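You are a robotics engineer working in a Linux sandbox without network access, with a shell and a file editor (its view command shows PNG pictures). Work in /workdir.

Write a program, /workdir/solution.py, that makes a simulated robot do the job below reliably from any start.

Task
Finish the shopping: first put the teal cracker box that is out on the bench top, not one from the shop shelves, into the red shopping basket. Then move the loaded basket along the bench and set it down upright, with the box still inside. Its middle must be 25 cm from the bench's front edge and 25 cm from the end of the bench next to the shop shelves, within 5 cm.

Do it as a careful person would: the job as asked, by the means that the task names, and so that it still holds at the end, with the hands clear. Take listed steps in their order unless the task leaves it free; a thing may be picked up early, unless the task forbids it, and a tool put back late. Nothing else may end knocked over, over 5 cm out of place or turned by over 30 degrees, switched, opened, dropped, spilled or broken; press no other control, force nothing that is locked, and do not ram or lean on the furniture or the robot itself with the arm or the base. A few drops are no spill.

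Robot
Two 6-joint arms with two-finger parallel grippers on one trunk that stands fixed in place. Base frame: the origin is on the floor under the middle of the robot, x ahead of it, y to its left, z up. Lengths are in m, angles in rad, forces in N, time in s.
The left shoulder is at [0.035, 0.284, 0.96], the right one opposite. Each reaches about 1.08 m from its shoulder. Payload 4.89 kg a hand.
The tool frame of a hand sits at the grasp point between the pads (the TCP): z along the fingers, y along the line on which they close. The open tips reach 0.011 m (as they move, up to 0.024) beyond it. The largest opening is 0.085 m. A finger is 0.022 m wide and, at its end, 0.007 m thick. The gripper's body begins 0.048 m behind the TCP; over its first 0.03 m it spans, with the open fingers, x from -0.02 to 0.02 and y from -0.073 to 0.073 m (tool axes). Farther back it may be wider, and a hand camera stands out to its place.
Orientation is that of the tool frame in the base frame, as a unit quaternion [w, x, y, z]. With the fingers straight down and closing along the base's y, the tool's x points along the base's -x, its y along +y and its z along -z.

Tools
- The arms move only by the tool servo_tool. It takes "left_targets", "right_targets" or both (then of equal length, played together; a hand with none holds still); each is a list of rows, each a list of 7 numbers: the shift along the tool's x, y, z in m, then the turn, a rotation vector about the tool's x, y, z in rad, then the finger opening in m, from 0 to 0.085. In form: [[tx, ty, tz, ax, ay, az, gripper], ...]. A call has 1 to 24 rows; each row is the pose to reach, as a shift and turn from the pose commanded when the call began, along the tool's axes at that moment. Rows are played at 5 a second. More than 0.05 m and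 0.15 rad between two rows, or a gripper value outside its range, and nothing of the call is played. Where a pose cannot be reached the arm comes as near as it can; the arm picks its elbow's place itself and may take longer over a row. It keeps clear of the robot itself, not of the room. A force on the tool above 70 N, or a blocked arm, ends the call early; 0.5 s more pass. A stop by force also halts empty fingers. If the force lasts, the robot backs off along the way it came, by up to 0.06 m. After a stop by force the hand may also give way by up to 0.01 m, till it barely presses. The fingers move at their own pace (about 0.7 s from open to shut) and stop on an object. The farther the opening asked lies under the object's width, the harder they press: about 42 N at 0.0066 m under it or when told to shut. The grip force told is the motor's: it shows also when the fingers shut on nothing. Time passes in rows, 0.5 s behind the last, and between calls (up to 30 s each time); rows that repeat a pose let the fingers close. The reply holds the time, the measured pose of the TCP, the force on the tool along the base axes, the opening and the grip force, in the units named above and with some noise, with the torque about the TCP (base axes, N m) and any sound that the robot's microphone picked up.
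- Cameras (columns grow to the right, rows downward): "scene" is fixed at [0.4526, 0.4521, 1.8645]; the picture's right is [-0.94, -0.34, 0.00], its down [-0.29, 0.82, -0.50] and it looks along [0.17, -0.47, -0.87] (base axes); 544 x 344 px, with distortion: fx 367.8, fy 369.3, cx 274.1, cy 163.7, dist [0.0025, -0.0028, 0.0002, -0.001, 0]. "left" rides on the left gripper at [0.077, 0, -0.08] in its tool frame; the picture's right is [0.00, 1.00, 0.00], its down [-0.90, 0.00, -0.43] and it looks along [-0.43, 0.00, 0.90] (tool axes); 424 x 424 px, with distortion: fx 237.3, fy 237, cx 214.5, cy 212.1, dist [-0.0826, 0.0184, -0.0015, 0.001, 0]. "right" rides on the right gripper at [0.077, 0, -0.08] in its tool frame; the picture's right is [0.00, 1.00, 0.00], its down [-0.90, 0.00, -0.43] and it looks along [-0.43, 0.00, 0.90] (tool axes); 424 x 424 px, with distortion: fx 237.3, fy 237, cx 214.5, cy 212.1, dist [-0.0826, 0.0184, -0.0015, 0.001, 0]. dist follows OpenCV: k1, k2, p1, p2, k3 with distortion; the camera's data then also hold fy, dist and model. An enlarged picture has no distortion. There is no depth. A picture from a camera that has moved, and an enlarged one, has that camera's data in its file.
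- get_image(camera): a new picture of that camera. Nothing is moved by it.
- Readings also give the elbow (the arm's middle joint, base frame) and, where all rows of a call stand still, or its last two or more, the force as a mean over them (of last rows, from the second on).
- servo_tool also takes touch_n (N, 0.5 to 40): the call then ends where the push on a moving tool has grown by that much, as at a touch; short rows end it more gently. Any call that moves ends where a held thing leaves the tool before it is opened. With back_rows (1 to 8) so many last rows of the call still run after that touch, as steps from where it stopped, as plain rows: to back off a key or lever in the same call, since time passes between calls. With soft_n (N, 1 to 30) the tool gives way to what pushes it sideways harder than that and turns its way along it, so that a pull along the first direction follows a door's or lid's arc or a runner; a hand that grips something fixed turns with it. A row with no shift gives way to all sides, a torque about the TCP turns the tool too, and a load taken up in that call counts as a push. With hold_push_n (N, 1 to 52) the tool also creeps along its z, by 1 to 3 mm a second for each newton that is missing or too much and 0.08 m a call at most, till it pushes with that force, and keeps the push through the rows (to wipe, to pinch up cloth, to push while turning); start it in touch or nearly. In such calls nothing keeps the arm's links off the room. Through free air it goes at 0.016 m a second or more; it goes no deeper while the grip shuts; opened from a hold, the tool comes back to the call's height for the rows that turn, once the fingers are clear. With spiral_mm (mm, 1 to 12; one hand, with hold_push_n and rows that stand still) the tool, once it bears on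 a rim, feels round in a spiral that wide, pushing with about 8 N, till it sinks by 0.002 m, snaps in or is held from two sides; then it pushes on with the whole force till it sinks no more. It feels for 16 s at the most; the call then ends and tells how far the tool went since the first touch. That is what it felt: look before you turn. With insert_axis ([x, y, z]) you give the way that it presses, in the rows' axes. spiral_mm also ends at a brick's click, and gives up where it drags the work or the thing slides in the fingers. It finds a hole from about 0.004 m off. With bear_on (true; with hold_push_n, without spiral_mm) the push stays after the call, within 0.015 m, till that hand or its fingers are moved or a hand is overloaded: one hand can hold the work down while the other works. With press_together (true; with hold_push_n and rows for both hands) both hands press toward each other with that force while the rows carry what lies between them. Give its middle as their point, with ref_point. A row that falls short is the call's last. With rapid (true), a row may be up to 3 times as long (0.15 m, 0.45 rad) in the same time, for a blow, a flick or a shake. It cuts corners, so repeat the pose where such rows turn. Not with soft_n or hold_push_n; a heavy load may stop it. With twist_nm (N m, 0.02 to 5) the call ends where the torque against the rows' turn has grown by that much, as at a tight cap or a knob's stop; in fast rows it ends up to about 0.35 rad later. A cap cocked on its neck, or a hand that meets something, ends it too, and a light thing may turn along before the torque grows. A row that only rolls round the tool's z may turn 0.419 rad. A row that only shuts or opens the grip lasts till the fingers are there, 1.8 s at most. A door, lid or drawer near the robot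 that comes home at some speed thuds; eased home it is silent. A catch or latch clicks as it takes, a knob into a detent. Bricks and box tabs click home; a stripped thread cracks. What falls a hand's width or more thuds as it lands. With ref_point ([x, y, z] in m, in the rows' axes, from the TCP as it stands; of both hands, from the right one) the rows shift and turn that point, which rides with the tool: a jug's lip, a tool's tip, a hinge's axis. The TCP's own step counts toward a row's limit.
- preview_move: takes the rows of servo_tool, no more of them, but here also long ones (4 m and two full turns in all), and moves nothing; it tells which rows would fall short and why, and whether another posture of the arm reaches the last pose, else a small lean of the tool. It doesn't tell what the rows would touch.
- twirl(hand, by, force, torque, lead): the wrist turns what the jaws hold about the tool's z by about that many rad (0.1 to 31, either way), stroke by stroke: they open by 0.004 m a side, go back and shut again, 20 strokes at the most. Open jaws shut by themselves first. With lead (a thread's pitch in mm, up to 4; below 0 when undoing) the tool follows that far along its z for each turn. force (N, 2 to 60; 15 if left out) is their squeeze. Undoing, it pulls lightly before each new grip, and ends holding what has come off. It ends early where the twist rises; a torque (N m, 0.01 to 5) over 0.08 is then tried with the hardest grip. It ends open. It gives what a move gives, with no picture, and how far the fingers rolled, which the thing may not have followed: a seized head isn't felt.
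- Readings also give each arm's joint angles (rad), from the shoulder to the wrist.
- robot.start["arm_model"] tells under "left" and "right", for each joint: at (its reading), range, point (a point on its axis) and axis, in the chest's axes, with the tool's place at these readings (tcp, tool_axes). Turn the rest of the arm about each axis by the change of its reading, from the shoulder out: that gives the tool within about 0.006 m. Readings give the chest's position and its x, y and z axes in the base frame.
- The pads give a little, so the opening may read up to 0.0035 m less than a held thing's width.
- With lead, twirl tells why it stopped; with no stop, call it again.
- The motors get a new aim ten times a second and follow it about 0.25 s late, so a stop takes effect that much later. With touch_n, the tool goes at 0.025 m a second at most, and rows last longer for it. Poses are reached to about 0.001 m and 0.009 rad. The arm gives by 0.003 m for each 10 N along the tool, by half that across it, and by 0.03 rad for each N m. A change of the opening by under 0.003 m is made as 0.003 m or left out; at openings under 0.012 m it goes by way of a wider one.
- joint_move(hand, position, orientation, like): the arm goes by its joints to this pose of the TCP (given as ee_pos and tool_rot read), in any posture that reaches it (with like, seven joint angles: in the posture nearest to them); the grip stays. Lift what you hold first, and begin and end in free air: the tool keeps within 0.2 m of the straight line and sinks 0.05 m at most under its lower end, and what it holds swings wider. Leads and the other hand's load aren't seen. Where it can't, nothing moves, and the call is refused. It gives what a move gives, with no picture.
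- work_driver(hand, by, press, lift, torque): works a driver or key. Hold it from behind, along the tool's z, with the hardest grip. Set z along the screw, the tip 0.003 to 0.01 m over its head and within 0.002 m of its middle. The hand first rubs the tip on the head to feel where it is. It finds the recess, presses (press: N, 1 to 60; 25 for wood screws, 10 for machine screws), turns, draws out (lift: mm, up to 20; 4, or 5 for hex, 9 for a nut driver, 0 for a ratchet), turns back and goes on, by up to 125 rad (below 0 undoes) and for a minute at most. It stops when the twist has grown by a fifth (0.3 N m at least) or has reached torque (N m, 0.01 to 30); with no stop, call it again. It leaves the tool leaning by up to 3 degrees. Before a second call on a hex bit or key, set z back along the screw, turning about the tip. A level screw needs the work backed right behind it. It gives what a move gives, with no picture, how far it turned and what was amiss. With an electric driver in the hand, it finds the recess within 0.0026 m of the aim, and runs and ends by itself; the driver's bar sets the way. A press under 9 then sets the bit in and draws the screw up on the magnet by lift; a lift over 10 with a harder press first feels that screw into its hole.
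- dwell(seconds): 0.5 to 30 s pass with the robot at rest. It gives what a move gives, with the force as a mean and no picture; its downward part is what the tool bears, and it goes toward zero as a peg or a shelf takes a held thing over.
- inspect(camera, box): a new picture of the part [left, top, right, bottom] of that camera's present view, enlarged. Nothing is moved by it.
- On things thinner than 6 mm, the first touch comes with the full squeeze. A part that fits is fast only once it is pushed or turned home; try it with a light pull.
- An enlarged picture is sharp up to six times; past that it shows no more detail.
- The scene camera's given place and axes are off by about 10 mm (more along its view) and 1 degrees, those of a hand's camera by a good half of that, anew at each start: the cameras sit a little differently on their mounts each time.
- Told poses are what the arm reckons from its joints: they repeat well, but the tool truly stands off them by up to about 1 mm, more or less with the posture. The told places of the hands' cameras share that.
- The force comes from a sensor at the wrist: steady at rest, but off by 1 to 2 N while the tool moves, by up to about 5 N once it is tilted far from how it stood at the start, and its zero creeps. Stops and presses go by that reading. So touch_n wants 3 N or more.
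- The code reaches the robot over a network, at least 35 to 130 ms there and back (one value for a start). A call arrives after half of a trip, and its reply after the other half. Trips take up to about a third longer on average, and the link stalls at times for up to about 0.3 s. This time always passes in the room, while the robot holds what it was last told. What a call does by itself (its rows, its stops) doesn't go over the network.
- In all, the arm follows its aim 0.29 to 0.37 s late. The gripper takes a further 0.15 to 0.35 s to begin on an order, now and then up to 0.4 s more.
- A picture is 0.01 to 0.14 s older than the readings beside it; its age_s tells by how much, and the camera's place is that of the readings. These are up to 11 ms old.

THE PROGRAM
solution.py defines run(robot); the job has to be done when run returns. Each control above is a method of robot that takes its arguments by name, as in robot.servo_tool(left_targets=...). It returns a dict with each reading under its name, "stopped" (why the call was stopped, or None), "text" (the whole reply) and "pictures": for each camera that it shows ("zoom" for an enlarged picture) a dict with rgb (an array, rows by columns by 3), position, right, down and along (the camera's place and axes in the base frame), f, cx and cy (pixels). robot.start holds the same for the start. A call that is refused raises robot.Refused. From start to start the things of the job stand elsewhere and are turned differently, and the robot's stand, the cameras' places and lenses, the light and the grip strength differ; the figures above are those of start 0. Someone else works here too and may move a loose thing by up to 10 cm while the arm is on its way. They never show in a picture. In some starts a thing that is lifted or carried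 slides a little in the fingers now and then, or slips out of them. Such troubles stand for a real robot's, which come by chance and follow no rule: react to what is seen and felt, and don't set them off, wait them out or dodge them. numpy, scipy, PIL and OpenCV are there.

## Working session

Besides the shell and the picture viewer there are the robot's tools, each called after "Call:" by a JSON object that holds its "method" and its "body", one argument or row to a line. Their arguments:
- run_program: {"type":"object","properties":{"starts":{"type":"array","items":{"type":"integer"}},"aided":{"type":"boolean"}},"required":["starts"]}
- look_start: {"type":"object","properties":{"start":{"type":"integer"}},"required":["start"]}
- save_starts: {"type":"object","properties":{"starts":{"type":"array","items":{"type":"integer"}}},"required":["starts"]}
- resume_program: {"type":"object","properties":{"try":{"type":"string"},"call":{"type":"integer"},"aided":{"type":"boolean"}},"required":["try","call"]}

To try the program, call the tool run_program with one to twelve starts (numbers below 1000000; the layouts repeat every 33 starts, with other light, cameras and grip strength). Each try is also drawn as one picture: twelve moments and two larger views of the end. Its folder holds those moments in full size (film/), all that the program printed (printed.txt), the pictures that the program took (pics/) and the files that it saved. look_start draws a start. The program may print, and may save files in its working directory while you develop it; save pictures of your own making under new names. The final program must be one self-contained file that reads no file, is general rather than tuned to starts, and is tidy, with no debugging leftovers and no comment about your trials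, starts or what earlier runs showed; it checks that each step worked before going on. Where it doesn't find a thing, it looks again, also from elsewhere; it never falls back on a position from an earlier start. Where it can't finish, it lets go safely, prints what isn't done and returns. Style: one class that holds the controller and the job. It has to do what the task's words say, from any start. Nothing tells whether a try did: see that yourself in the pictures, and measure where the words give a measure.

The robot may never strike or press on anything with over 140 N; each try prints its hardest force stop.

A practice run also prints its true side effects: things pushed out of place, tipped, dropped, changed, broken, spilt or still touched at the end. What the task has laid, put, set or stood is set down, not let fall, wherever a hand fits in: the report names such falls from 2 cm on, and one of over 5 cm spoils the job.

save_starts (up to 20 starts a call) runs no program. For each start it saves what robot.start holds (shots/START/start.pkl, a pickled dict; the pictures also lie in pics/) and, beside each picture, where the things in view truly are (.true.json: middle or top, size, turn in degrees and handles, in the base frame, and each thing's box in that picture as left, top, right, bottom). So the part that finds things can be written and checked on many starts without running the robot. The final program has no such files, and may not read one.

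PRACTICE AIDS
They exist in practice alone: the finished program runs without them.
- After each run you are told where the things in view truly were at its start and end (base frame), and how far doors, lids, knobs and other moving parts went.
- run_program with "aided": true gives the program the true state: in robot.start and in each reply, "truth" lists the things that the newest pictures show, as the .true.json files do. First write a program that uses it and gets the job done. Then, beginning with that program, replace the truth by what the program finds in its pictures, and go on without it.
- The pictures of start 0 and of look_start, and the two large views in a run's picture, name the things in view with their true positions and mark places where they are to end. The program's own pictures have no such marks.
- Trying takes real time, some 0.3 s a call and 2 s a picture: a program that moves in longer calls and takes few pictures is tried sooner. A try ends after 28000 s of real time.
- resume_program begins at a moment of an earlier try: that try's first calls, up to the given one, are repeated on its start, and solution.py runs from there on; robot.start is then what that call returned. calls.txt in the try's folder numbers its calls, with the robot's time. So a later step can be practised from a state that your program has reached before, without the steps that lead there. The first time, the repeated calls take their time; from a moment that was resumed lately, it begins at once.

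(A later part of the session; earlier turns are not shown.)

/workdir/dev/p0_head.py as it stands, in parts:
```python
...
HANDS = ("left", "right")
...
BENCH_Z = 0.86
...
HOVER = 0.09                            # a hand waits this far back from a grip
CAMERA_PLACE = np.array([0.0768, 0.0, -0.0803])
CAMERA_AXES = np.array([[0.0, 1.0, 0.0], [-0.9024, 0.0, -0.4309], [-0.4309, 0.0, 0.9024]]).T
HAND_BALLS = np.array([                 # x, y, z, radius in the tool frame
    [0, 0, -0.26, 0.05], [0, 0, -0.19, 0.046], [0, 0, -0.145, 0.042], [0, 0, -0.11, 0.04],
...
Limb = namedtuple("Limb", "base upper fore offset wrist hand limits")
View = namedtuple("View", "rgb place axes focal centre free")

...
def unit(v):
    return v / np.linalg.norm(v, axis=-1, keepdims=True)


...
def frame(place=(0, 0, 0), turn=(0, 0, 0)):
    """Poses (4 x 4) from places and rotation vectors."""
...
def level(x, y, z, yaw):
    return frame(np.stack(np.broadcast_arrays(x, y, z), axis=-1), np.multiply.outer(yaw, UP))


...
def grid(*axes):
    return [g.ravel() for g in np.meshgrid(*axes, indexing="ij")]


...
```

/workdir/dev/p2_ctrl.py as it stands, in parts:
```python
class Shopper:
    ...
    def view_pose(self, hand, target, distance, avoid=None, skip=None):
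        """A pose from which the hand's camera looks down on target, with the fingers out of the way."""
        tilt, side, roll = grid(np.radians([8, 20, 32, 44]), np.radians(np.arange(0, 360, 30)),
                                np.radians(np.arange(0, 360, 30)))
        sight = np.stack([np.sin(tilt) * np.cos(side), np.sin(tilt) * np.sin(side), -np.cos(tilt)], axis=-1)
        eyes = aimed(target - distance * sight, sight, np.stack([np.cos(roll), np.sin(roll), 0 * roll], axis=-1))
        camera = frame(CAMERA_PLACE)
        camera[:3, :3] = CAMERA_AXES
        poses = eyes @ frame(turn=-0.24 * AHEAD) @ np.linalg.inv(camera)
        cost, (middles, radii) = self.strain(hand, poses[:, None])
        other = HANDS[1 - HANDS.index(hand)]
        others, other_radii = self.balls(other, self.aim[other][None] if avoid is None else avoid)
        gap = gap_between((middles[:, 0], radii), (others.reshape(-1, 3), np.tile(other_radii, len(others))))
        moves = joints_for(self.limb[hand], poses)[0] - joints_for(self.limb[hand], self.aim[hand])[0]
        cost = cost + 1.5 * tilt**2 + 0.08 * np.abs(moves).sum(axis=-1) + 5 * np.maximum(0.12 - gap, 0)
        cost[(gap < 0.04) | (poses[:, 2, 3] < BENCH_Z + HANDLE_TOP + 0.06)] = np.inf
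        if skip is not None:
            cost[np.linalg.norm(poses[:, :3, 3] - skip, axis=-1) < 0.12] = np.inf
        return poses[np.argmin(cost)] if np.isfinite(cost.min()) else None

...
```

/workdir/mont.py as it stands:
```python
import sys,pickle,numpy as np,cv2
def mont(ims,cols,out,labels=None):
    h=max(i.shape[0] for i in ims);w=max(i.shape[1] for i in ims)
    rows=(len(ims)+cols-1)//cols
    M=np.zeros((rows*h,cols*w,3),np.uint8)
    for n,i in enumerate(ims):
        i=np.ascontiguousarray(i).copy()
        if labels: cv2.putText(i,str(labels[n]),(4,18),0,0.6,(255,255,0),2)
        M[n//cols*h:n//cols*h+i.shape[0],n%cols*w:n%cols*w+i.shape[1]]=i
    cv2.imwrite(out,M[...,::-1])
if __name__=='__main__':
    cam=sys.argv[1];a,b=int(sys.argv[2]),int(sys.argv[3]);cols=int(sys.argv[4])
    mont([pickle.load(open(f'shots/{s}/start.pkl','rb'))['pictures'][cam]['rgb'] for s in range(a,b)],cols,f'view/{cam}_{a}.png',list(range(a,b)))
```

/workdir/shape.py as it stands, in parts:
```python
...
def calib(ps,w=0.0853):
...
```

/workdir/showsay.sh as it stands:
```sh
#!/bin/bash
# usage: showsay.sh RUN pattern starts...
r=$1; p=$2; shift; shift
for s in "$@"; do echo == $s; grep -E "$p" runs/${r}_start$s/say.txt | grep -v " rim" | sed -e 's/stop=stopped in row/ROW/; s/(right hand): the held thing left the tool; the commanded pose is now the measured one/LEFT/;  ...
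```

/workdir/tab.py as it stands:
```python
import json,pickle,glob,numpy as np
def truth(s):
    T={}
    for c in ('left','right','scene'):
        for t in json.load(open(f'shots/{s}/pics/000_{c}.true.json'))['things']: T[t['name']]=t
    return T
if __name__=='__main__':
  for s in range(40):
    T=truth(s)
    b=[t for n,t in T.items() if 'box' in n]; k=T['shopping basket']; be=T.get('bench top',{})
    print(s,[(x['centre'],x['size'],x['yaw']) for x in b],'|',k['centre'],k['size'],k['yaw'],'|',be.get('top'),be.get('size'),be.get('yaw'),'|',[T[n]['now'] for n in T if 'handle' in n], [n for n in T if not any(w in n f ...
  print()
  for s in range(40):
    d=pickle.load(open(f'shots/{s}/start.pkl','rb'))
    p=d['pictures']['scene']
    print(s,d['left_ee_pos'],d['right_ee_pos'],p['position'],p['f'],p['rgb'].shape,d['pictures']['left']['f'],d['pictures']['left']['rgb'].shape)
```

```bash
cd /workdir; ./showsay.sh 010 "closed|lifted|over |low|after" 5 6 9 10 14 17 19 20 21 22 23 24 | grep -v hover
```

```text
== 5
 23.0 closed49 r:F[1.1, -1.0, -0.7] w0.0522 g10.8 rel [-0.071 -0. 0.072] box ([0.596, -0.414, 0.966], 2.0, 0)
 24.5 closed46 r:F[1.1, -1.1, 1.9] w0.0511 g17.7 rel [-0.071 -0. 0.072] box ([0.596, -0.414, 0.966], 2.0, 0)
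 28.0 lifted r:F[0.9, -0.6, -4.8] w0.0508 g16.8 rel [-0.071 -0. 0.072] box ([0.597, -0.414, 1.24], 2.0, 0)
 32.5 over r:F[-0.1, -2.5, -5.0] w0.0508 g17.1 rel [-0.074 0. 0.077] box ([0.811, -0.047, 1.234], 47.0, 2)
 35.9 low r:F[0.6, -1.6, -5.5] w0.0508 g17.6 rel [-0.073 0.001 0.077] box ([0.856, 0.042, 0.999], 47.0, 2)
== 6
 18.7 closed49 r:F[-0.8, -0.3, 0.5] w0.052 g10.8 rel [-0.022 0. 0.081] box ([0.567, -0.287, 0.966], 91.0, 0)
 21.1 closed46 r:F[-0.7, 0.0, 0.1] w0.0512 g15.3 rel [-0.022 0.001 0.081] box ([0.567, -0.287, 0.966], 91.0, 0)
 22.4 closed43 r:F[-0.6, -0.1, 0.3] w0.0504 g20.6 rel [-0.022 0.001 0.082] box ([0.567, -0.287, 0.966], 91.0, 0)
 25.8 lifted ROW 14 LEFT {'heard': 'thud'} r:F[-0.5, 0.5, 0.1] w0.0429 g0.0 rel [-0.093 0.001 0.346] box ([0.568, -0.286, 0.966], 91.0, 0)
 27.9 after r:F[-0.3, 0.4, 0.1] w0.0429 g0.0 rel [-0.093 0.001 0.346] box ([0.568, -0.286, 0.966], 91.0, 0)
 27.9 after r:F[-0.3, 0.4, 0.1] w0.0429 g0.0 rel [-0.093 0.001 0.346] box ([0.568, -0.286, 0.966], 91.0, 0)
== 9
 22.1 closed49 r:F[0.5, -2.1, -0.4] w0.0515 g13.5 rel [-0.071 -0. 0.071] box ([0.648, -0.283, 0.966], 10.0, 0)
 23.7 closed46 r:F[0.7, -2.1, 0.0] w0.0505 g22.5 rel [-0.071 -0. 0.072] box ([0.648, -0.283, 0.966], 10.0, 0)
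 26.1 lifted ROW 10 LEFT {'heard': 'thud'} r:F[0.9, -2.1, 0.1] w0.0465 g0.0 rel [-0.211 -0.001 0.208] box ([0.646, -0.283, 0.966], 10.0, 0)
 28.4 after r:F[0.6, -2.1, -0.4] w0.0465 g0.1 rel [-0.211 -0.001 0.208] box ([0.646, -0.283, 0.966], 10.0, 0)
 28.4 after r:F[0.6, -2.1, -0.4] w0.0465 g0.1 rel [-0.211 -0.001 0.208] box ([0.646, -0.283, 0.966], 10.0, 0)
== 10
 18.2 closed49 r:F[-0.7, 0.1, 1.7] w0.0521 g11.1 rel [-0.037 -0.001 0.081] box ([0.584, -0.338, 0.966], 99.0, 0)
 19.9 closed46 r:F[-1.2, 1.4, 3.1] w0.0508 g18.4 rel [-0.038 -0.001 0.081] box ([0.584, -0.338, 0.966], 99.0, 0)
 22.4 lifted ROW 8 LEFT r:F[-1.4, 0.7, -1.4] w0.046 g0.1 rel [-0.1 -0. 0.212] box ([0.584, -0.338, 0.966], 99.0, 0)
 24.6 after r:F[-1.6, 0.8, -1.1] w0.046 g0.0 rel [-0.099 -0. 0.212] box ([0.584, -0.338, 0.966], 99.0, 0)
 24.6 after r:F[-1.6, 0.8, -1.1] w0.046 g0.0 rel [-0.099 -0. 0.212] box ([0.584, -0.338, 0.966], 99.0, 0)
== 14
 22.1 closed49 r:F[-0.5, 0.5, 4.6] w0.0517 g14.8 rel [-0.054 -0. 0.078] box ([0.525, -0.38, 0.966], 44.0, 0)
 24.4 closed46 r:F[0.0, 1.1, 3.4] w0.0499 g20.7 rel [-0.054 0. 0.079] box ([0.525, -0.38, 0.966], 44.0, 0)
 28.1 lifted r:F[-0.2, 0.7, -4.2] w0.0499 g19.9 rel [-0.055 -0. 0.078] box ([0.525, -0.38, 1.24], 44.0, 0)
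 33.5 over r:F[0.2, -0.1, -3.5] w0.0499 g19.5 rel [-0.055 -0. 0.078] box ([0.626, 0.108, 1.24], 59.0, 0)
 37.3 low r:F[-0.4, 0.5, -3.7] w0.0499 g19.7 rel [-0.055 -0. 0.078] box ([0.731, 0.132, 1.004], 59.0, 0)
== 17
 20.6 closed49 r:F[-0.6, -1.2, 2.3] w0.0524 g10.5 rel [-0.037 0. 0.081] box ([0.728, -0.278, 0.966], 49.0, 0)
 22.8 closed46 r:F[-1.3, -1.6, 0.9] w0.0508 g18.1 rel [-0.037 0. 0.081] box ([0.728, -0.278, 0.966], 49.0, 0)
 26.4 lifted r:F[-0.2, -0.4, -4.3] w0.0508 g17.9 rel [-0.037 -0. 0.081] box ([0.728, -0.278, 1.241], 49.0, 0)
 30.5 over r:F[0.1, -1.0, -3.7] w0.0508 g17.7 rel [-0.038 0. 0.081] box ([0.575, 0.08, 1.24], 64.0, 0)
 33.9 low r:F[-0.2, -0.5, -3.1] w0.0508 g17.3 rel [-0.038 -0. 0.081] box ([0.63, 0.075, 1.004], 64.0, 0)
== 19
 21.4 closed49 r:F[-0.3, -0.1, -0.5] w0.0528 g8.1 rel [-0.037 -0. 0.081] box ([0.663, -0.406, 0.966], -167.0, 0)
 23.0 closed46 r:F[-0.7, -0.3, -0.1] w0.0512 g14.7 rel [-0.037 -0. 0.081] box ([0.663, -0.406, 0.966], -167.0, 0)
 24.4 closed43 r:F[-0.2, -0.2, -0.3] w0.0504 g21.4 rel [-0.037 -0. 0.081] box ([0.663, -0.406, 0.966], -167.0, 0)
 28.2 lifted r:F[0.1, -0.3, -4.9] w0.0504 g20.6 rel [-0.037 0.001 0.081] box ([0.664, -0.406, 1.24], -167.0, 0)
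 31.5 over r:F[0.2, -0.6, -5.0] w0.0504 g20.6 rel [-0.037 0.001 0.082] box ([0.688, -0.135, 1.24], -137.0, 0)
 35.2 low r:F[-0.1, -0.7, -3.8] w0.0504 g21.1 rel [-0.037 -0. 0.082] box ([0.775, -0.111, 1.004], -137.0, 0)
== 20
 19.1 closed49 r:F[0.2, -1.4, 1.0] w0.052 g12.3 rel [-0.038 -0.001 0.081] box ([0.546, -0.453, 0.966], -89.0, 0)
 20.7 closed46 r:F[0.5, -0.6, 3.1] w0.0508 g19.9 rel [-0.038 -0. 0.081] box ([0.546, -0.453, 0.966], -89.0, 0)
 24.3 lifted r:F[1.2, -1.2, -4.6] w0.0508 g19.5 rel [-0.038 -0. 0.081] box ([0.547, -0.453, 1.24], -89.0, 0)
 29.4 over r:F[0.8, -2.0, -4.1] w0.0508 g19.2 rel [-0.038 0.001 0.081] box ([0.62, 0.026, 1.24], -119.0, 0)
 33.0 low r:F[0.5, -1.6, -3.5] w0.0508 g19.4 rel [-0.038 0.001 0.082] box ([0.702, 0.083, 1.004], -119.0, 0)
== 21
 19.5 closed49 r:F[-0.3, -1.1, 0.9] w0.0521 g11.6 rel [-0.022 -0. 0.082] box ([0.466, -0.576, 0.966], 97.0, 0)
 21.7 closed46 r:F[-1.0, -0.6, 2.8] w0.0512 g15.8 rel [-0.022 0. 0.082] box ([0.466, -0.576, 0.966], 97.0, 0)
 23.2 closed43 r:F[-1.4, -0.1, 3.8] w0.0505 g22.6 rel [-0.022 -0. 0.082] box ([0.465, -0.576, 0.966], 97.0, 0)
 26.9 lifted r:F[0.1, -0.6, -4.3] w0.0505 g22.0 rel [-0.022 -0. 0.081] box ([0.466, -0.576, 1.24], 97.0, 0)
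 33.5 over r:F[-0.3, -1.2, -3.8] w0.0505 g21.8 rel [-0.022 -0. 0.082] box ([0.579, -0.016, 1.24], 52.0, 0)
 37.0 low r:F[-0.2, -0.7, -4.0] w0.0505 g23.2 rel [-0.023 -0. 0.082] box ([0.579, -0.016, 1.004], 52.0, 0)
== 22
 21.9 closed49 r:F[-1.0, -1.9, 2.6] w0.0524 g10.5 rel [-0.054 0. 0.079] box ([0.785, -0.254, 0.966], 96.0, 0)
 23.5 closed46 r:F[-1.7, -2.7, 4.0] w0.0512 g16.3 rel [-0.054 -0. 0.079] box ([0.785, -0.254, 0.966], 96.0, 0)
 27.6 lifted r:F[-0.9, 0.1, -3.5] w0.0512 g15.3 rel [-0.054 -0. 0.079] box ([0.615, -0.254, 1.241], 96.0, 0)
 31.3 over r:F[-0.7, 0.1, -3.7] w0.0512 g15.5 rel [-0.057 0. 0.084] box ([0.661, 0.094, 1.234], 66.0, 1)
 34.9 low r:F[-0.5, 0.7, -3.0] w0.0512 g15.4 rel [-0.057 -0. 0.083] box ([0.743, 0.167, 0.998], 66.0, 1)
== 23
 19.9 closed49 r:F[-0.5, 0.0, 0.3] w0.0521 g12.0 rel [0.022 0. 0.082] box ([0.692, -0.202, 0.966], 3.0, 0)
 22.1 closed46 r:F[-0.2, 0.2, 0.5] w0.0507 g17.6 rel [0.022 0. 0.082] box ([0.692, -0.202, 0.966], 3.0, 0)
 25.8 lifted r:F[0.0, 0.5, -4.4] w0.0507 g17.5 rel [0.022 0.001 0.081] box ([0.692, -0.202, 1.241], 3.0, 0)
 28.2 over r:F[-0.4, 0.4, -4.1] w0.0507 g17.4 rel [0.023 0. 0.081] box ([0.649, -0.04, 1.241], 18.0, 0)
 31.9 low r:F[-0.3, 0.5, -4.1] w0.0507 g17.7 rel [0.022 0. 0.082] box ([0.725, 0.046, 1.004], 18.0, 0)
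== 24
 17.4 closed49 r:F[-0.1, -1.1, 1.8] w0.0519 g10.4 rel [ 0.022 -0. 0.082] box ([0.628, -0.307, 0.966], -131.0, 0)
 18.9 closed46 r:F[0.4, -0.4, 3.0] w0.0507 g18.6 rel [0.022 0. 0.082] box ([0.627, -0.307, 0.966], -131.0, 0)
 22.4 lifted r:F[0.8, -0.5, -4.8] w0.0507 g18.1 rel [ 0.023 -0. 0.084] box ([0.628, -0.307, 1.238], -131.0, 0)
 25.7 over r:F[0.4, -0.3, -4.3] w0.0507 g18.5 rel [0.022 0. 0.084] box ([0.594, -0.025, 1.238], -131.0, 0)
 29.1 low r:F[0.3, -0.1, -4.0] w0.0507 g17.9 rel [ 0.022 -0.001 0.084] box ([0.695, -0.019, 1.002], -131.0, 0)
```

```bash
cd /workdir; cat > logs.py <<'E'
import pickle,glob,numpy as np
def load(pattern):
    for d in sorted(glob.glob(pattern), key=lambda d:(d.split('_')[0],int(d.split('start')[-1]))):
        try: L=pickle.load(open(d+'/log.pkl','rb'))
        except Exception: continue
        yield d.split('/')[-1],L
E
python3 - <<'E'
from logs import *
from mont import mont
for n,L in load('runs/010_start22'):
    es=L['log']; mont([e['pic']['rgb'] for e in es],4,'view/m.png',[e['tag']+' '+e['hand'][0] for e in es]); print(len(es), es[0]['pic'].keys())
E
```

```text
16 dict_keys(['position', 'right', 'down', 'along', 'f', 'cx', 'cy', 'fy', 'dist', 'model', 'age_s', 'rgb'])
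```

View /workdir/view/m.png

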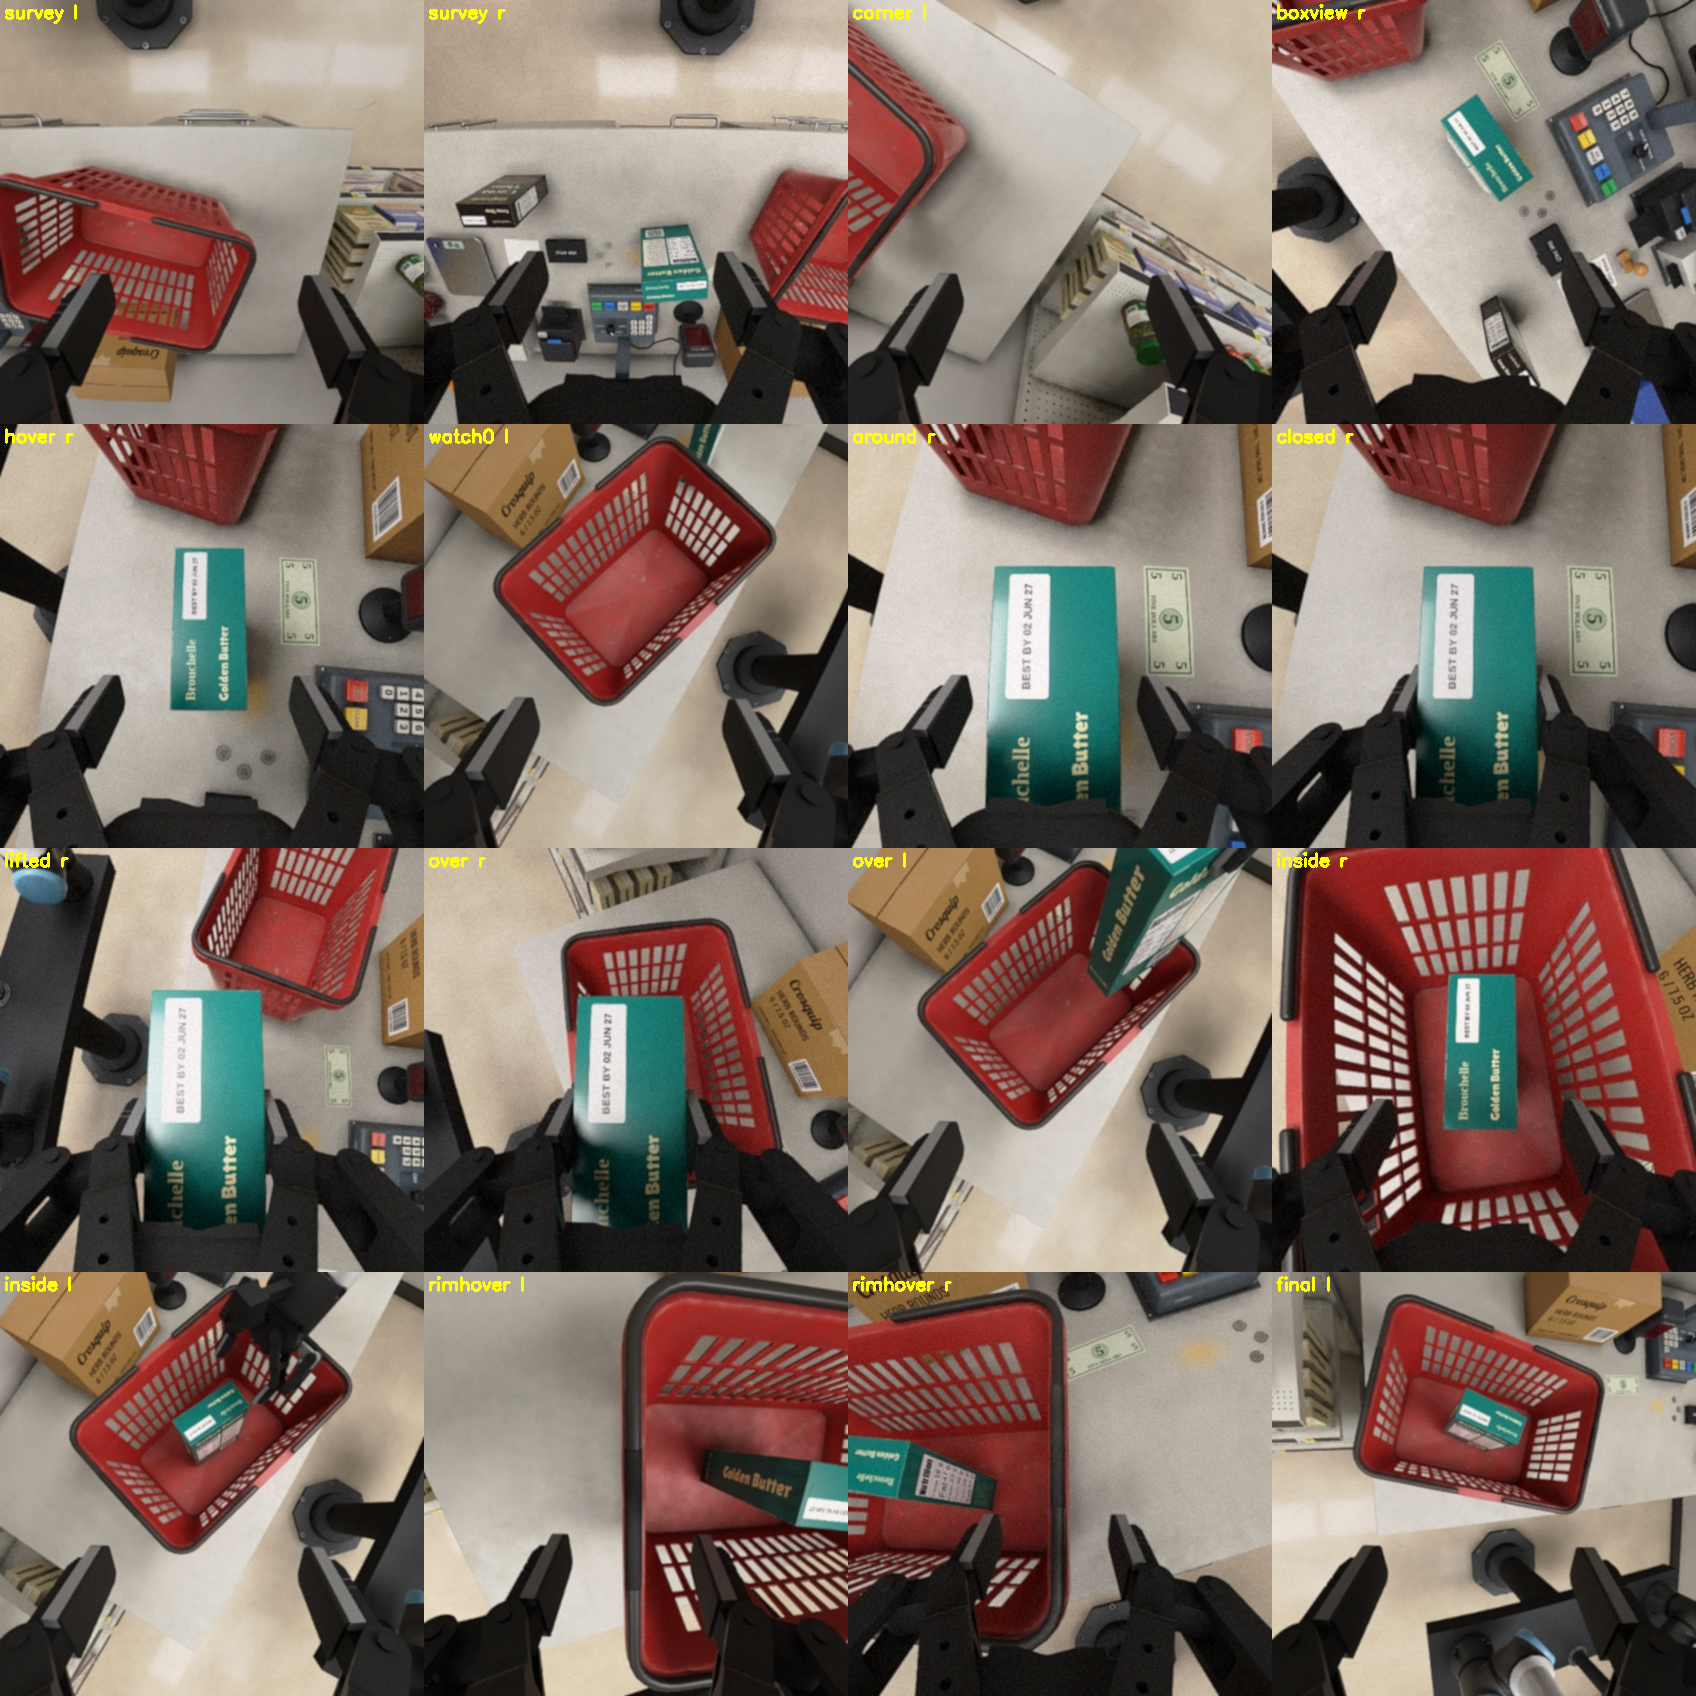

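```bash
cd /workdir; cat >> logs.py <<'E'
def latest():
    out={}
    for n,L in load('runs/0*_start*'):
        s=int(n.split('start')[1])
        if int(n[:3])>=7 and (s not in out or len(L['log'])>=len(out[s][1]['log'])): out[s]=(n,L)
    return [out[s] for s in sorted(out)]
E
python3 - <<'E'
from logs import *
from mont import mont
import cv2
ims=[];lab=[]
for n,L in latest():
    for e in L['log']:
        if e['tag']=='corner': ims.append(cv2.resize(e['pic']['rgb'],(340,340),interpolation=cv2.INTER_AREA)); lab.append(n[9:])
mont(ims,5,'view/m.png',lab)
E
```

```text
(no output)
```

View /workdir/view/m.png

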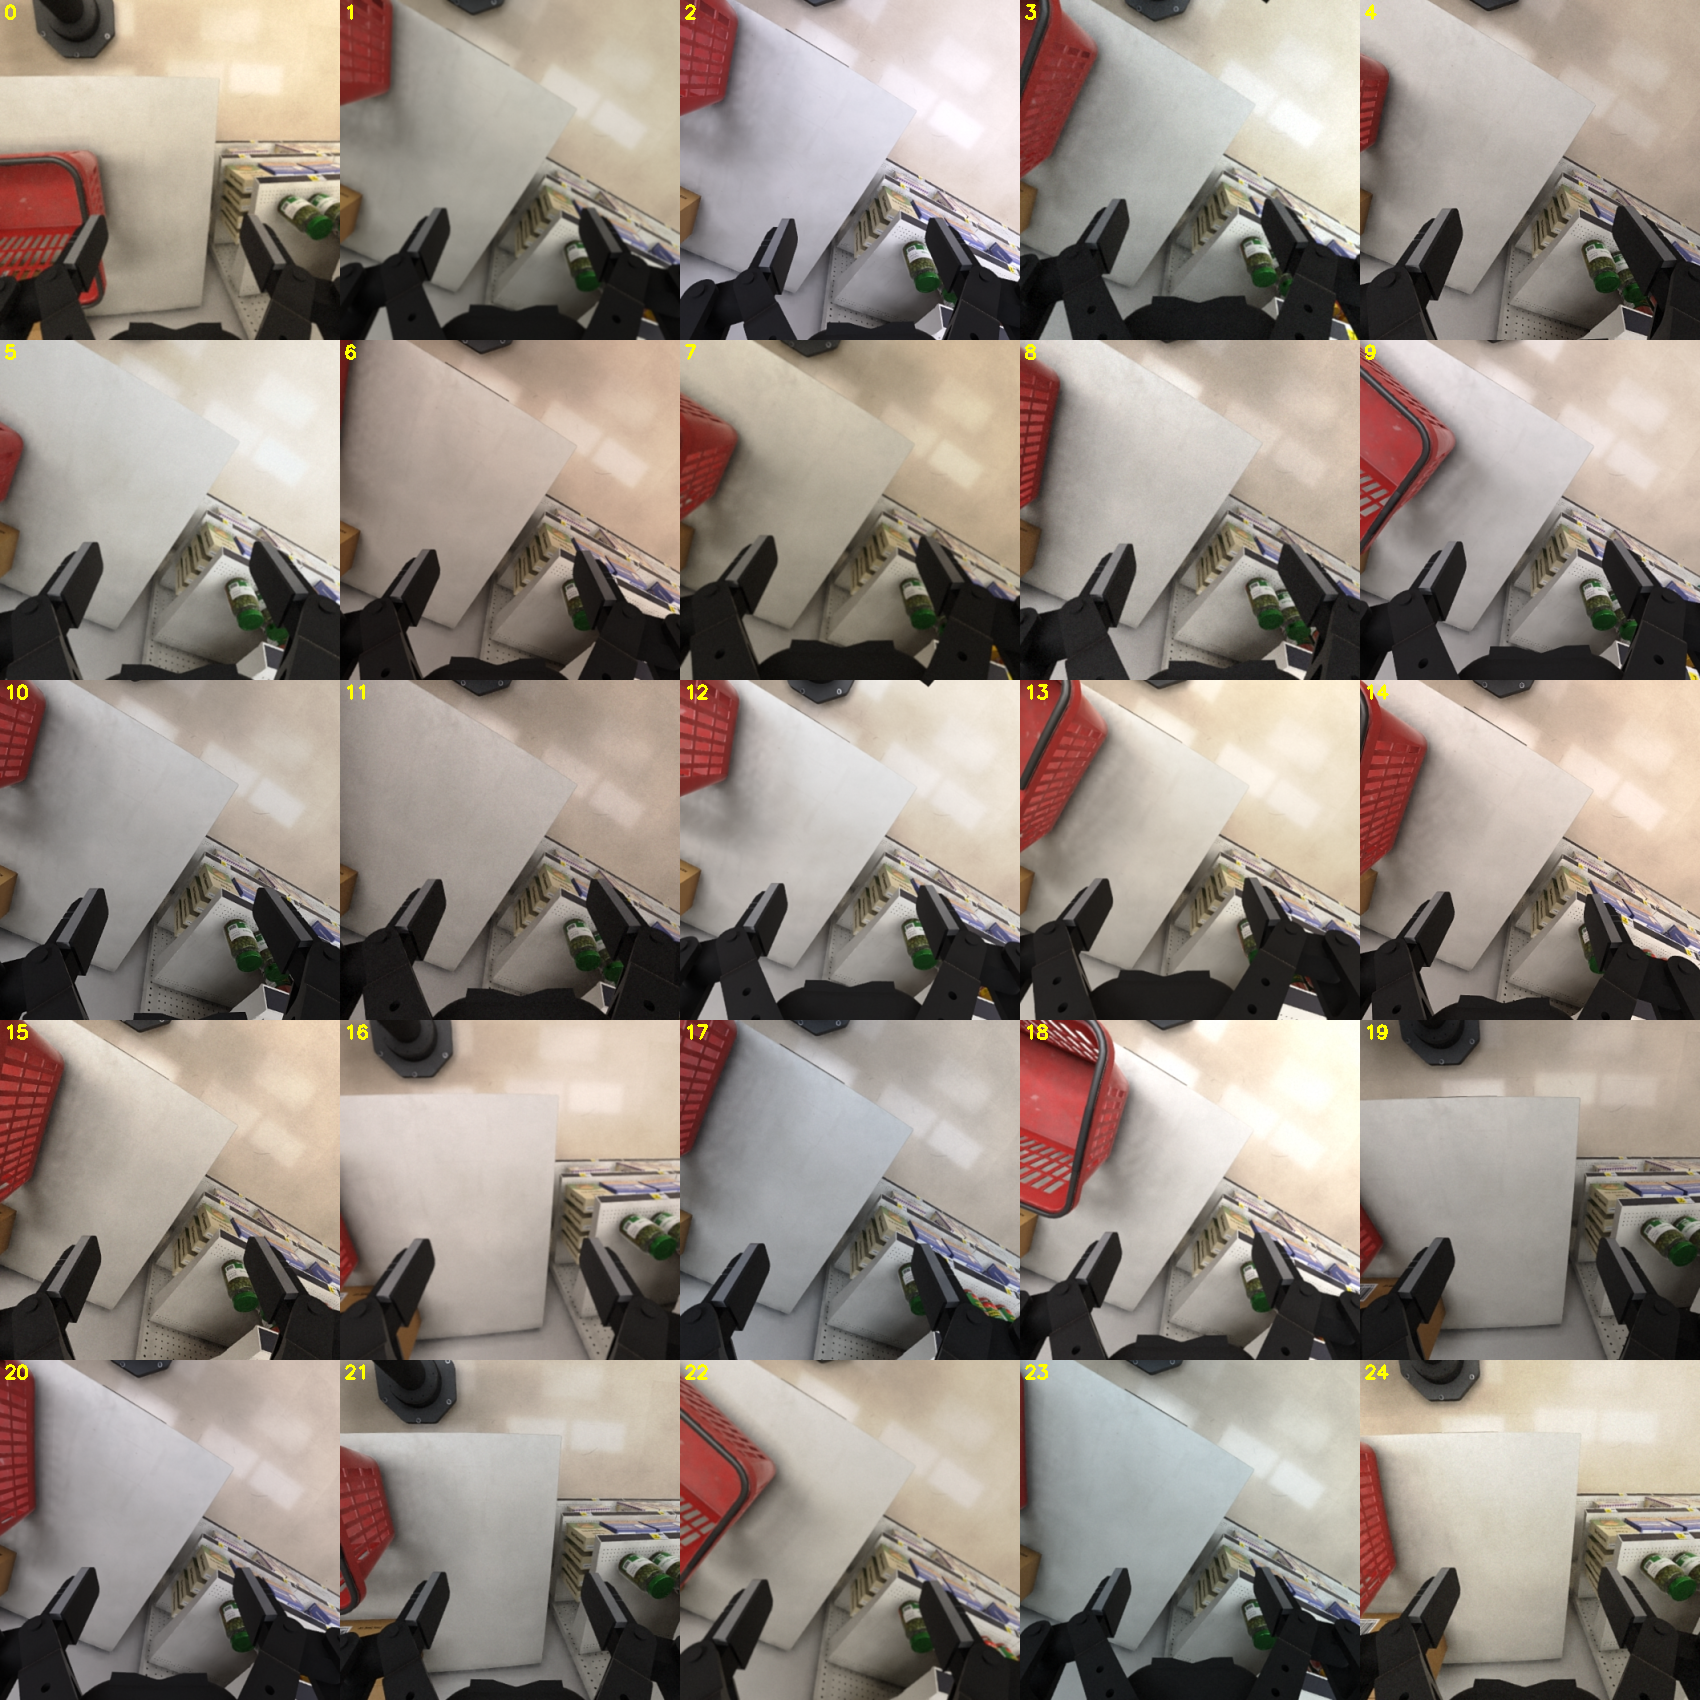

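```bash
cd /workdir; python3 - <<'E'
import pickle,numpy as np
from scipy.spatial.transform import Rotation
rows=[]
for s in range(40):
    d=pickle.load(open(f'shots/{s}/start.pkl','rb'))
    for h in('left','right'):
        p=d['pictures'][h]; w,x,y,z=d[h+'_tool_rot']; R=Rotation.from_quat([x,y,z,w]).as_matrix()
        rows.append([*(R.T@(np.array(p['position'])-d[h+'_ee_pos'])),*(R.T@p['along']),p['f'],p['fy'],p['cx'],p['cy'],*p['dist'],*p['rgb'].shape[:2]])
    assert p['model']==d['pictures']['scene']['model'],p['model']
rows=np.array(rows); np.set_printoptions(precision=4,suppress=True,linewidth=200)
print(p['model']); print(rows.min(0)); print(rows.max(0))
E
python3 - <<'E'
import sys; sys.path.insert(0,'/workdir')
import os; os.chdir('/workdir')
from logs import *
from mont import mont
import cv2
ims=[];lab=[]
for n,L in latest():
    for e in L['log']:
        if e['tag']=='boxview': ims.append(e['pic']['rgb'][40:270,97:327]); lab.append(n[9:])
        if e['tag']=='hover': ims.append(e['pic']['rgb'][70:300,97:327]); lab.append('')
mont(ims[:49],7,'view/m.png',lab)
E
```

```text
radial
[  0.076   -0.0008  -0.0807  -0.4326  -0.0031   0.9016 237.3    237.     214.5    212.1     -0.0826   0.0184  -0.0015   0.001    0.     424.     424.    ]
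[  0.0785   0.0008  -0.0784  -0.4277   0.0028   0.9039 237.3    237.     214.5    212.1     -0.0826   0.0184  -0.0015   0.001    0.     424.     424.    ]
```

View /workdir/view/m.png

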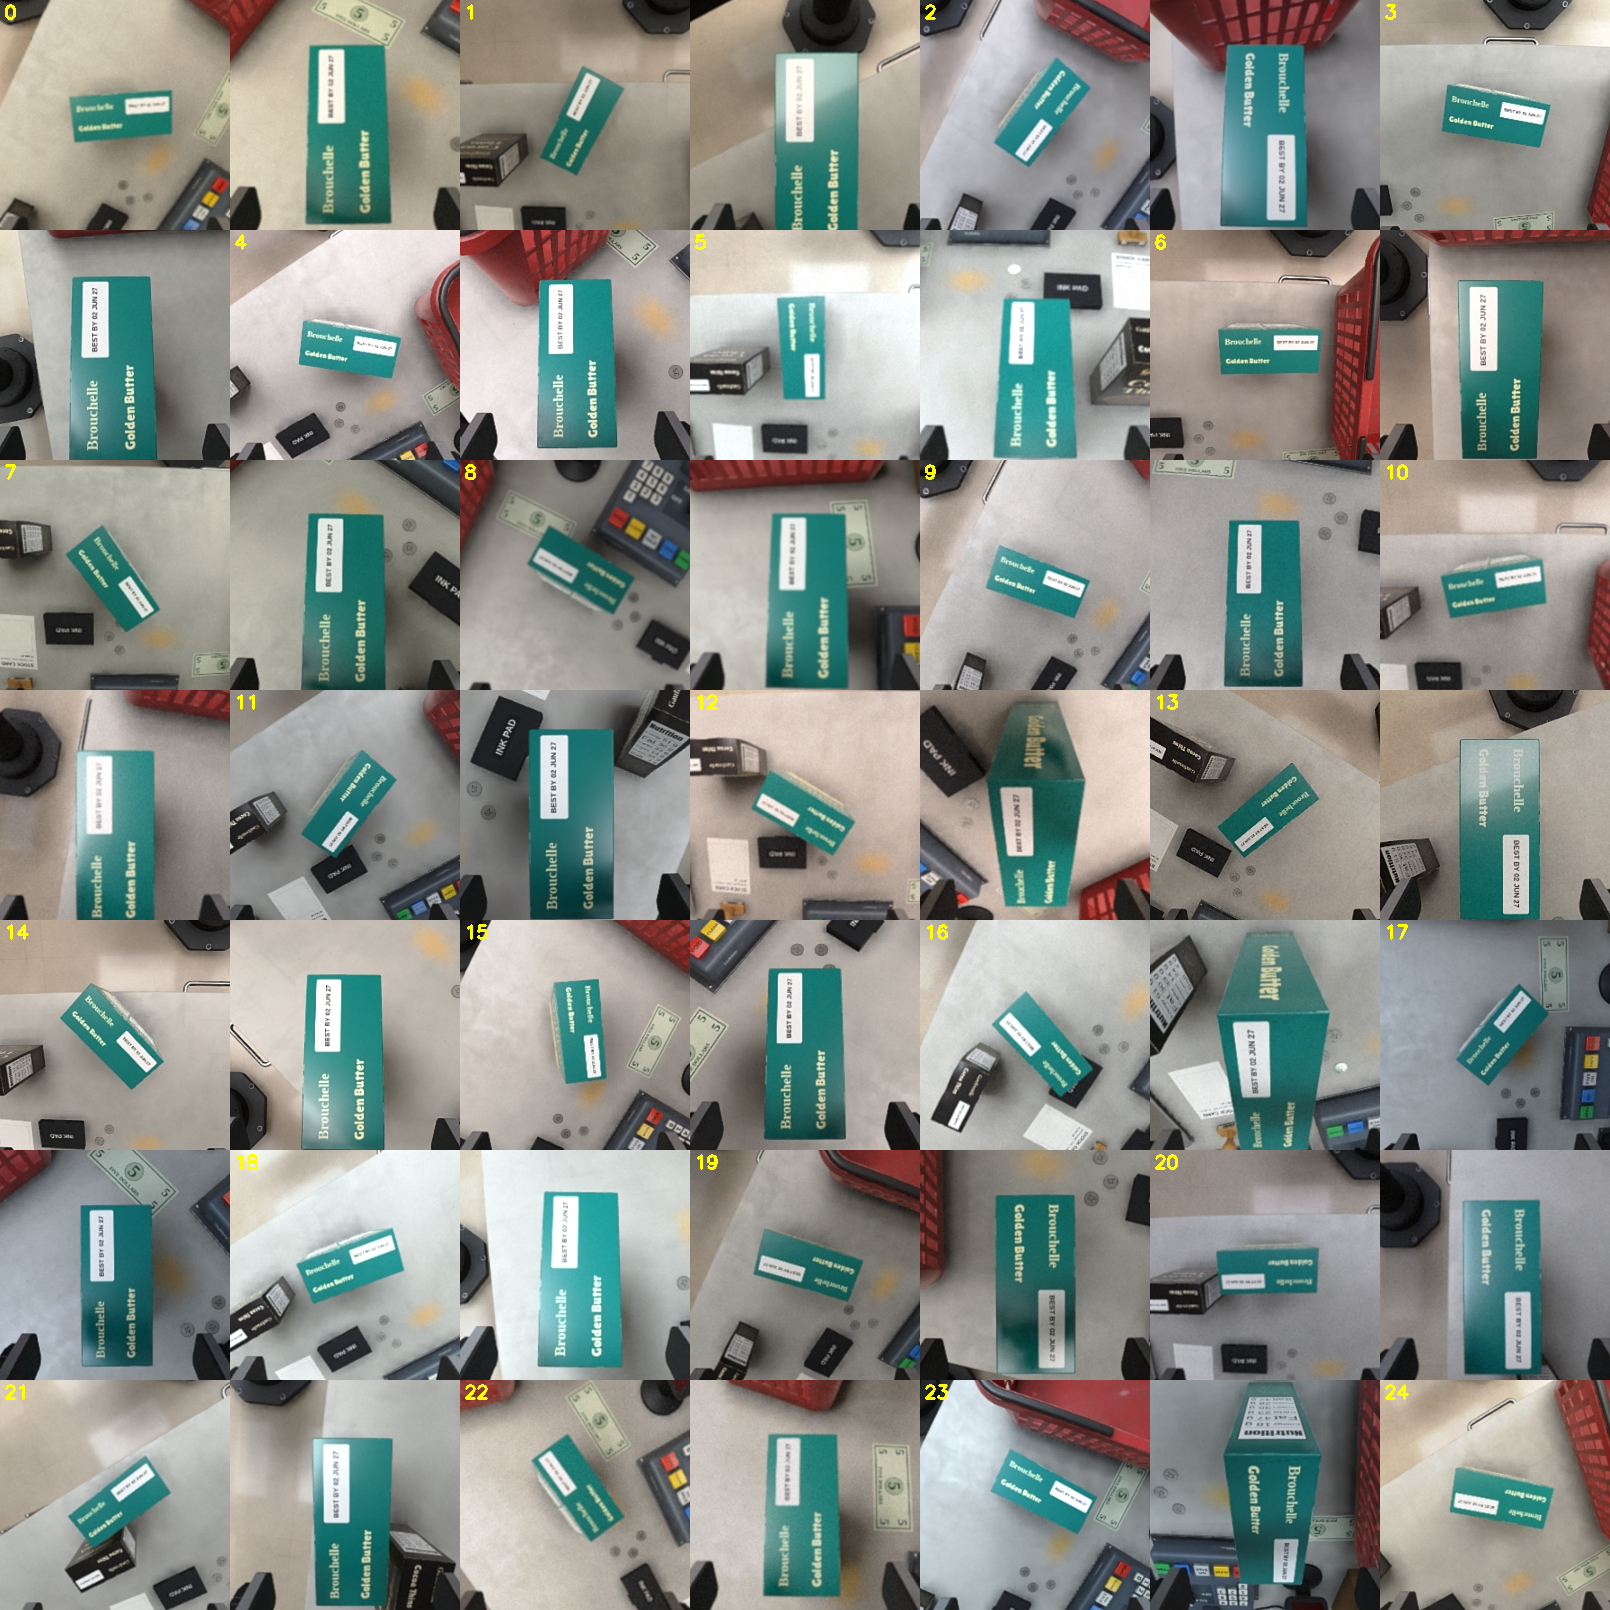

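```bash
cd /workdir; cat > dev/p1_see.py <<'E'


# ---------------------------------------------------------------- seeing

def undistorted(picture):
    matrix = np.array([[picture["f"], 0, picture["cx"]], [0, picture["fy"], picture["cy"]], [0, 0, 1]])
    return cv2.undistort(picture["rgb"], matrix, np.array(picture["dist"])), matrix


def pixels(eye, matrix, points):
    """Where points appear in the picture of a camera with the pose `eye`."""
    seen = (points - eye[..., None, :3, 3]) @ eye[..., :3, :3]
    return (seen[..., :2] / np.maximum(seen[..., 2:], 0.02)) @ matrix[:2, :2] + matrix[:2, 2]


def sampled(image, at):
    return map_coordinates(image, [at[..., 1], at[..., 0]], order=1, mode="nearest")


def camera_mount(pictures, opening):
    """The hand camera's pose in the tool frame, from where the edges of the open fingers appear."""
    images = [undistorted(picture) for picture in pictures]
    matrix = images[0][1]
    light = cv2.GaussianBlur(np.max([rgb.max(axis=2) for rgb, _ in images], axis=0).astype(np.float32), (0, 0), 0.8)
    light = np.log(np.minimum(light, 125) + 15)
    edge, way = [], []
    for side in (1, -1):
        inner, outer = side * opening / 2, side * (opening / 2 + 0.007)
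        chain = np.array([[0.011, outer, 0.002], [0.011, outer, 0.011], [0.011, inner, 0.011],
                          [-0.011, inner, 0.011], [-0.011, inner, -0.02]])
        for a, b, count in zip(chain, chain[1:], (3, 4, 8, 12)):
            edge += [a + (b - a) * t for t in (np.arange(count) + 0.5) / count]
            way += [side * (b - a)] * count
    edge = np.array(edge)
    along = pixels(CAMERA, matrix, edge + 0.01 * np.array(way)) - pixels(CAMERA, matrix, edge)
    outward = unit(along[:, ::-1] * [1, -1])
    mount = CAMERA
    for span, count, reach in ((0.024, 25, 3.5), (0.003, 13, 1.5), (0.0006, 7, 1.2)):
        mounts = frame(np.stack(grid(*[np.linspace(-span, span, count)] * 3), axis=-1)) @ mount
        at = pixels(mounts, matrix, edge)
        contrast = sampled(light, at + reach * outward) - sampled(light, at - reach * outward)
        mount = mounts[np.argmax(contrast.sum(axis=-1))]
    return mount


def outline(view, points):
    """Mask of the convex outline of points."""
    mask = np.zeros(view.free.shape, np.uint8)
    corners = np.clip(pixels(view.eye, view.matrix, points), -8000, 8000)
    return cv2.fillConvexPoly(mask, cv2.convexHull(np.int32(np.rint(16 * corners))), 1, cv2.LINE_8, 4)


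def view_from(picture, mount, blockers):
    """A picture without distortion or colour cast. `blockers` are sets of points round what hides the scene."""
    rgb, matrix = undistorted(picture)
    eye = frame(picture["position"])
    eye[:3, :3] = np.column_stack([picture["right"], picture["down"], picture["along"]])
    view = View(rgb.astype(np.float32), eye @ np.linalg.inv(CAMERA) @ mount, matrix, np.ones(rgb.shape[:2], bool))
    for points in blockers:
        if np.all((points - view.eye[:3, 3]) @ view.eye[:3, 2] > 0):
            view.free[outline(view, points) > 0] = False
    bright, dim = view.rgb.max(axis=2), view.rgb.min(axis=2)
    grey = view.rgb[(dim > 0.72 * bright) & (dim > 70) & (bright < 250)]
    if len(grey) > 1000:
        view.rgb[:] /= np.median(grey / grey.mean(axis=1, keepdims=True), axis=0)
    return view


def coloured(view, thing):
    """From 0 to 1, how much each pixel has the thing's colour."""
    hue, _, value = cv2.split(cv2.cvtColor(cv2.GaussianBlur(view.rgb, (0, 0), 0.7), cv2.COLOR_RGB2HSV))
    chroma = (value - cv2.GaussianBlur(view.rgb, (0, 0), 0.7).min(axis=2)) / (value + 20)
    off_hue = np.abs((hue - thing.hue + 180) % 360 - 180)
    return np.clip((thing.hue_range - off_hue) / 6, 0, 1) * np.clip(chroma / thing.chroma * 2 - 1.5, 0, 1) * view.free


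def patches(view, thing):
    """Mask of the larger patches of the thing's colour, with the holes in them filled."""
    mask = cv2.morphologyEx(np.uint8(coloured(view, thing) > 0.5), cv2.MORPH_CLOSE, np.ones((3, 3), np.uint8))
    return [patch for patch in cv2.findContours(mask, cv2.RETR_EXTERNAL, cv2.CHAIN_APPROX_SIMPLE)[0]
            if cv2.contourArea(patch) > 60]
E
python3 - <<'E'
s=open('/workdir/dev/p0_head.py').read()
s=s.replace('''CAMERA_PLACE = np.array([0.0768, 0.0, -0.0803])
CAMERA_AXES = np.array([[0.0, 1.0, 0.0], [-0.9024, 0.0, -0.4309], [-0.4309, 0.0, 0.9024]]).T
''','''CAMERA = np.array([[0, -0.9024, -0.4309, 0.0768], [1, 0, 0, 0], [0, -0.4309, 0.9024, -0.0803], [0, 0, 0, 1]])
''').replace('''View = namedtuple("View", "rgb place axes focal centre free")''','''View = namedtuple("View", "rgb eye matrix free")
Thing = namedtuple("Thing", "hue hue_range chroma")''')
open('/workdir/dev/p0_head.py','w').write(s)
s=open('/workdir/dev/p2_ctrl.py').read()
s=s.replace('''        camera = frame(CAMERA_PLACE)
        camera[:3, :3] = CAMERA_AXES
''','').replace("np.linalg.inv(camera)","np.linalg.inv(CAMERA)")
open('/workdir/dev/p2_ctrl.py','w').write(s)
E
cat > devlib.py <<'E'
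exec(open('/workdir/dev/p0_head.py').read()+open('/workdir/dev/p1_see.py').read())
from logs import *
from mont import mont
BX,BS='butter cracker box','shopping basket'
def tpose(t):
    return level(t['centre'][0], t['centre'][1], t['centre'][2] if 'box' in t['name'] else BENCH_Z, np.radians(t['yaw']))
E
python3 - <<'E'
from devlib import *
import shape,time
for n,L in latest()[:6]:
    for h in HANDS:
        ps=[L['start']['pictures'][h]]+[e['pic'] for e in L['log'] if e['hand']==h and e['tag'] in('survey',)]
        t=time.time(); m=camera_mount(ps,0.0853); print(n,h,((m-CAMERA)[:3,3]*1e3).round(1),(shape.calib(ps)[0]*1e3).round(1),round(time.time()-t,2))
E
```

```text
007_start0 left [-18.2  -1.    8.5] [ 4.5 -1.   1. ] 0.67
007_start0 right [ -2.1 -16.2  -8.5] [-3.3  0.3  3.4] 0.61
008_start1 left [-20.  -1.   4.] [ 2.7 -1.2 -3.7] 0.59
008_start1 right [-18.   -5.7  12.2] [ 5.1 -5.8  4.1] 0.62
008_start2 left [-14.5  -6.    6.7] [ 8.7 -6.2 -1.7] 0.63
008_start2 right [ -8.8 -10.   -3.2] [-4.5  2.5  5.5] 0.63
008_start3 left [-11.   19.   -9.4] [-4.  -1.8 -4. ] 0.61
008_start3 right [-25.3   1.3  15.2] [-1.6  1.3  8.6] 0.59
008_start4 left [-16.7 -25.5   6.1] [-8.  -3.5 12.5] 0.59
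008_start4 right [-21.8   1.3   0.5] [ 1.3  1.2 -7.1] 0.61
010_start5 left [ -3.3 -25.2  -9.6] [-9.5 -2.2  7.3] 0.6
010_start5 right [-24.3   0.7  14.5] [-1.7  0.8  7. ] 0.65
```

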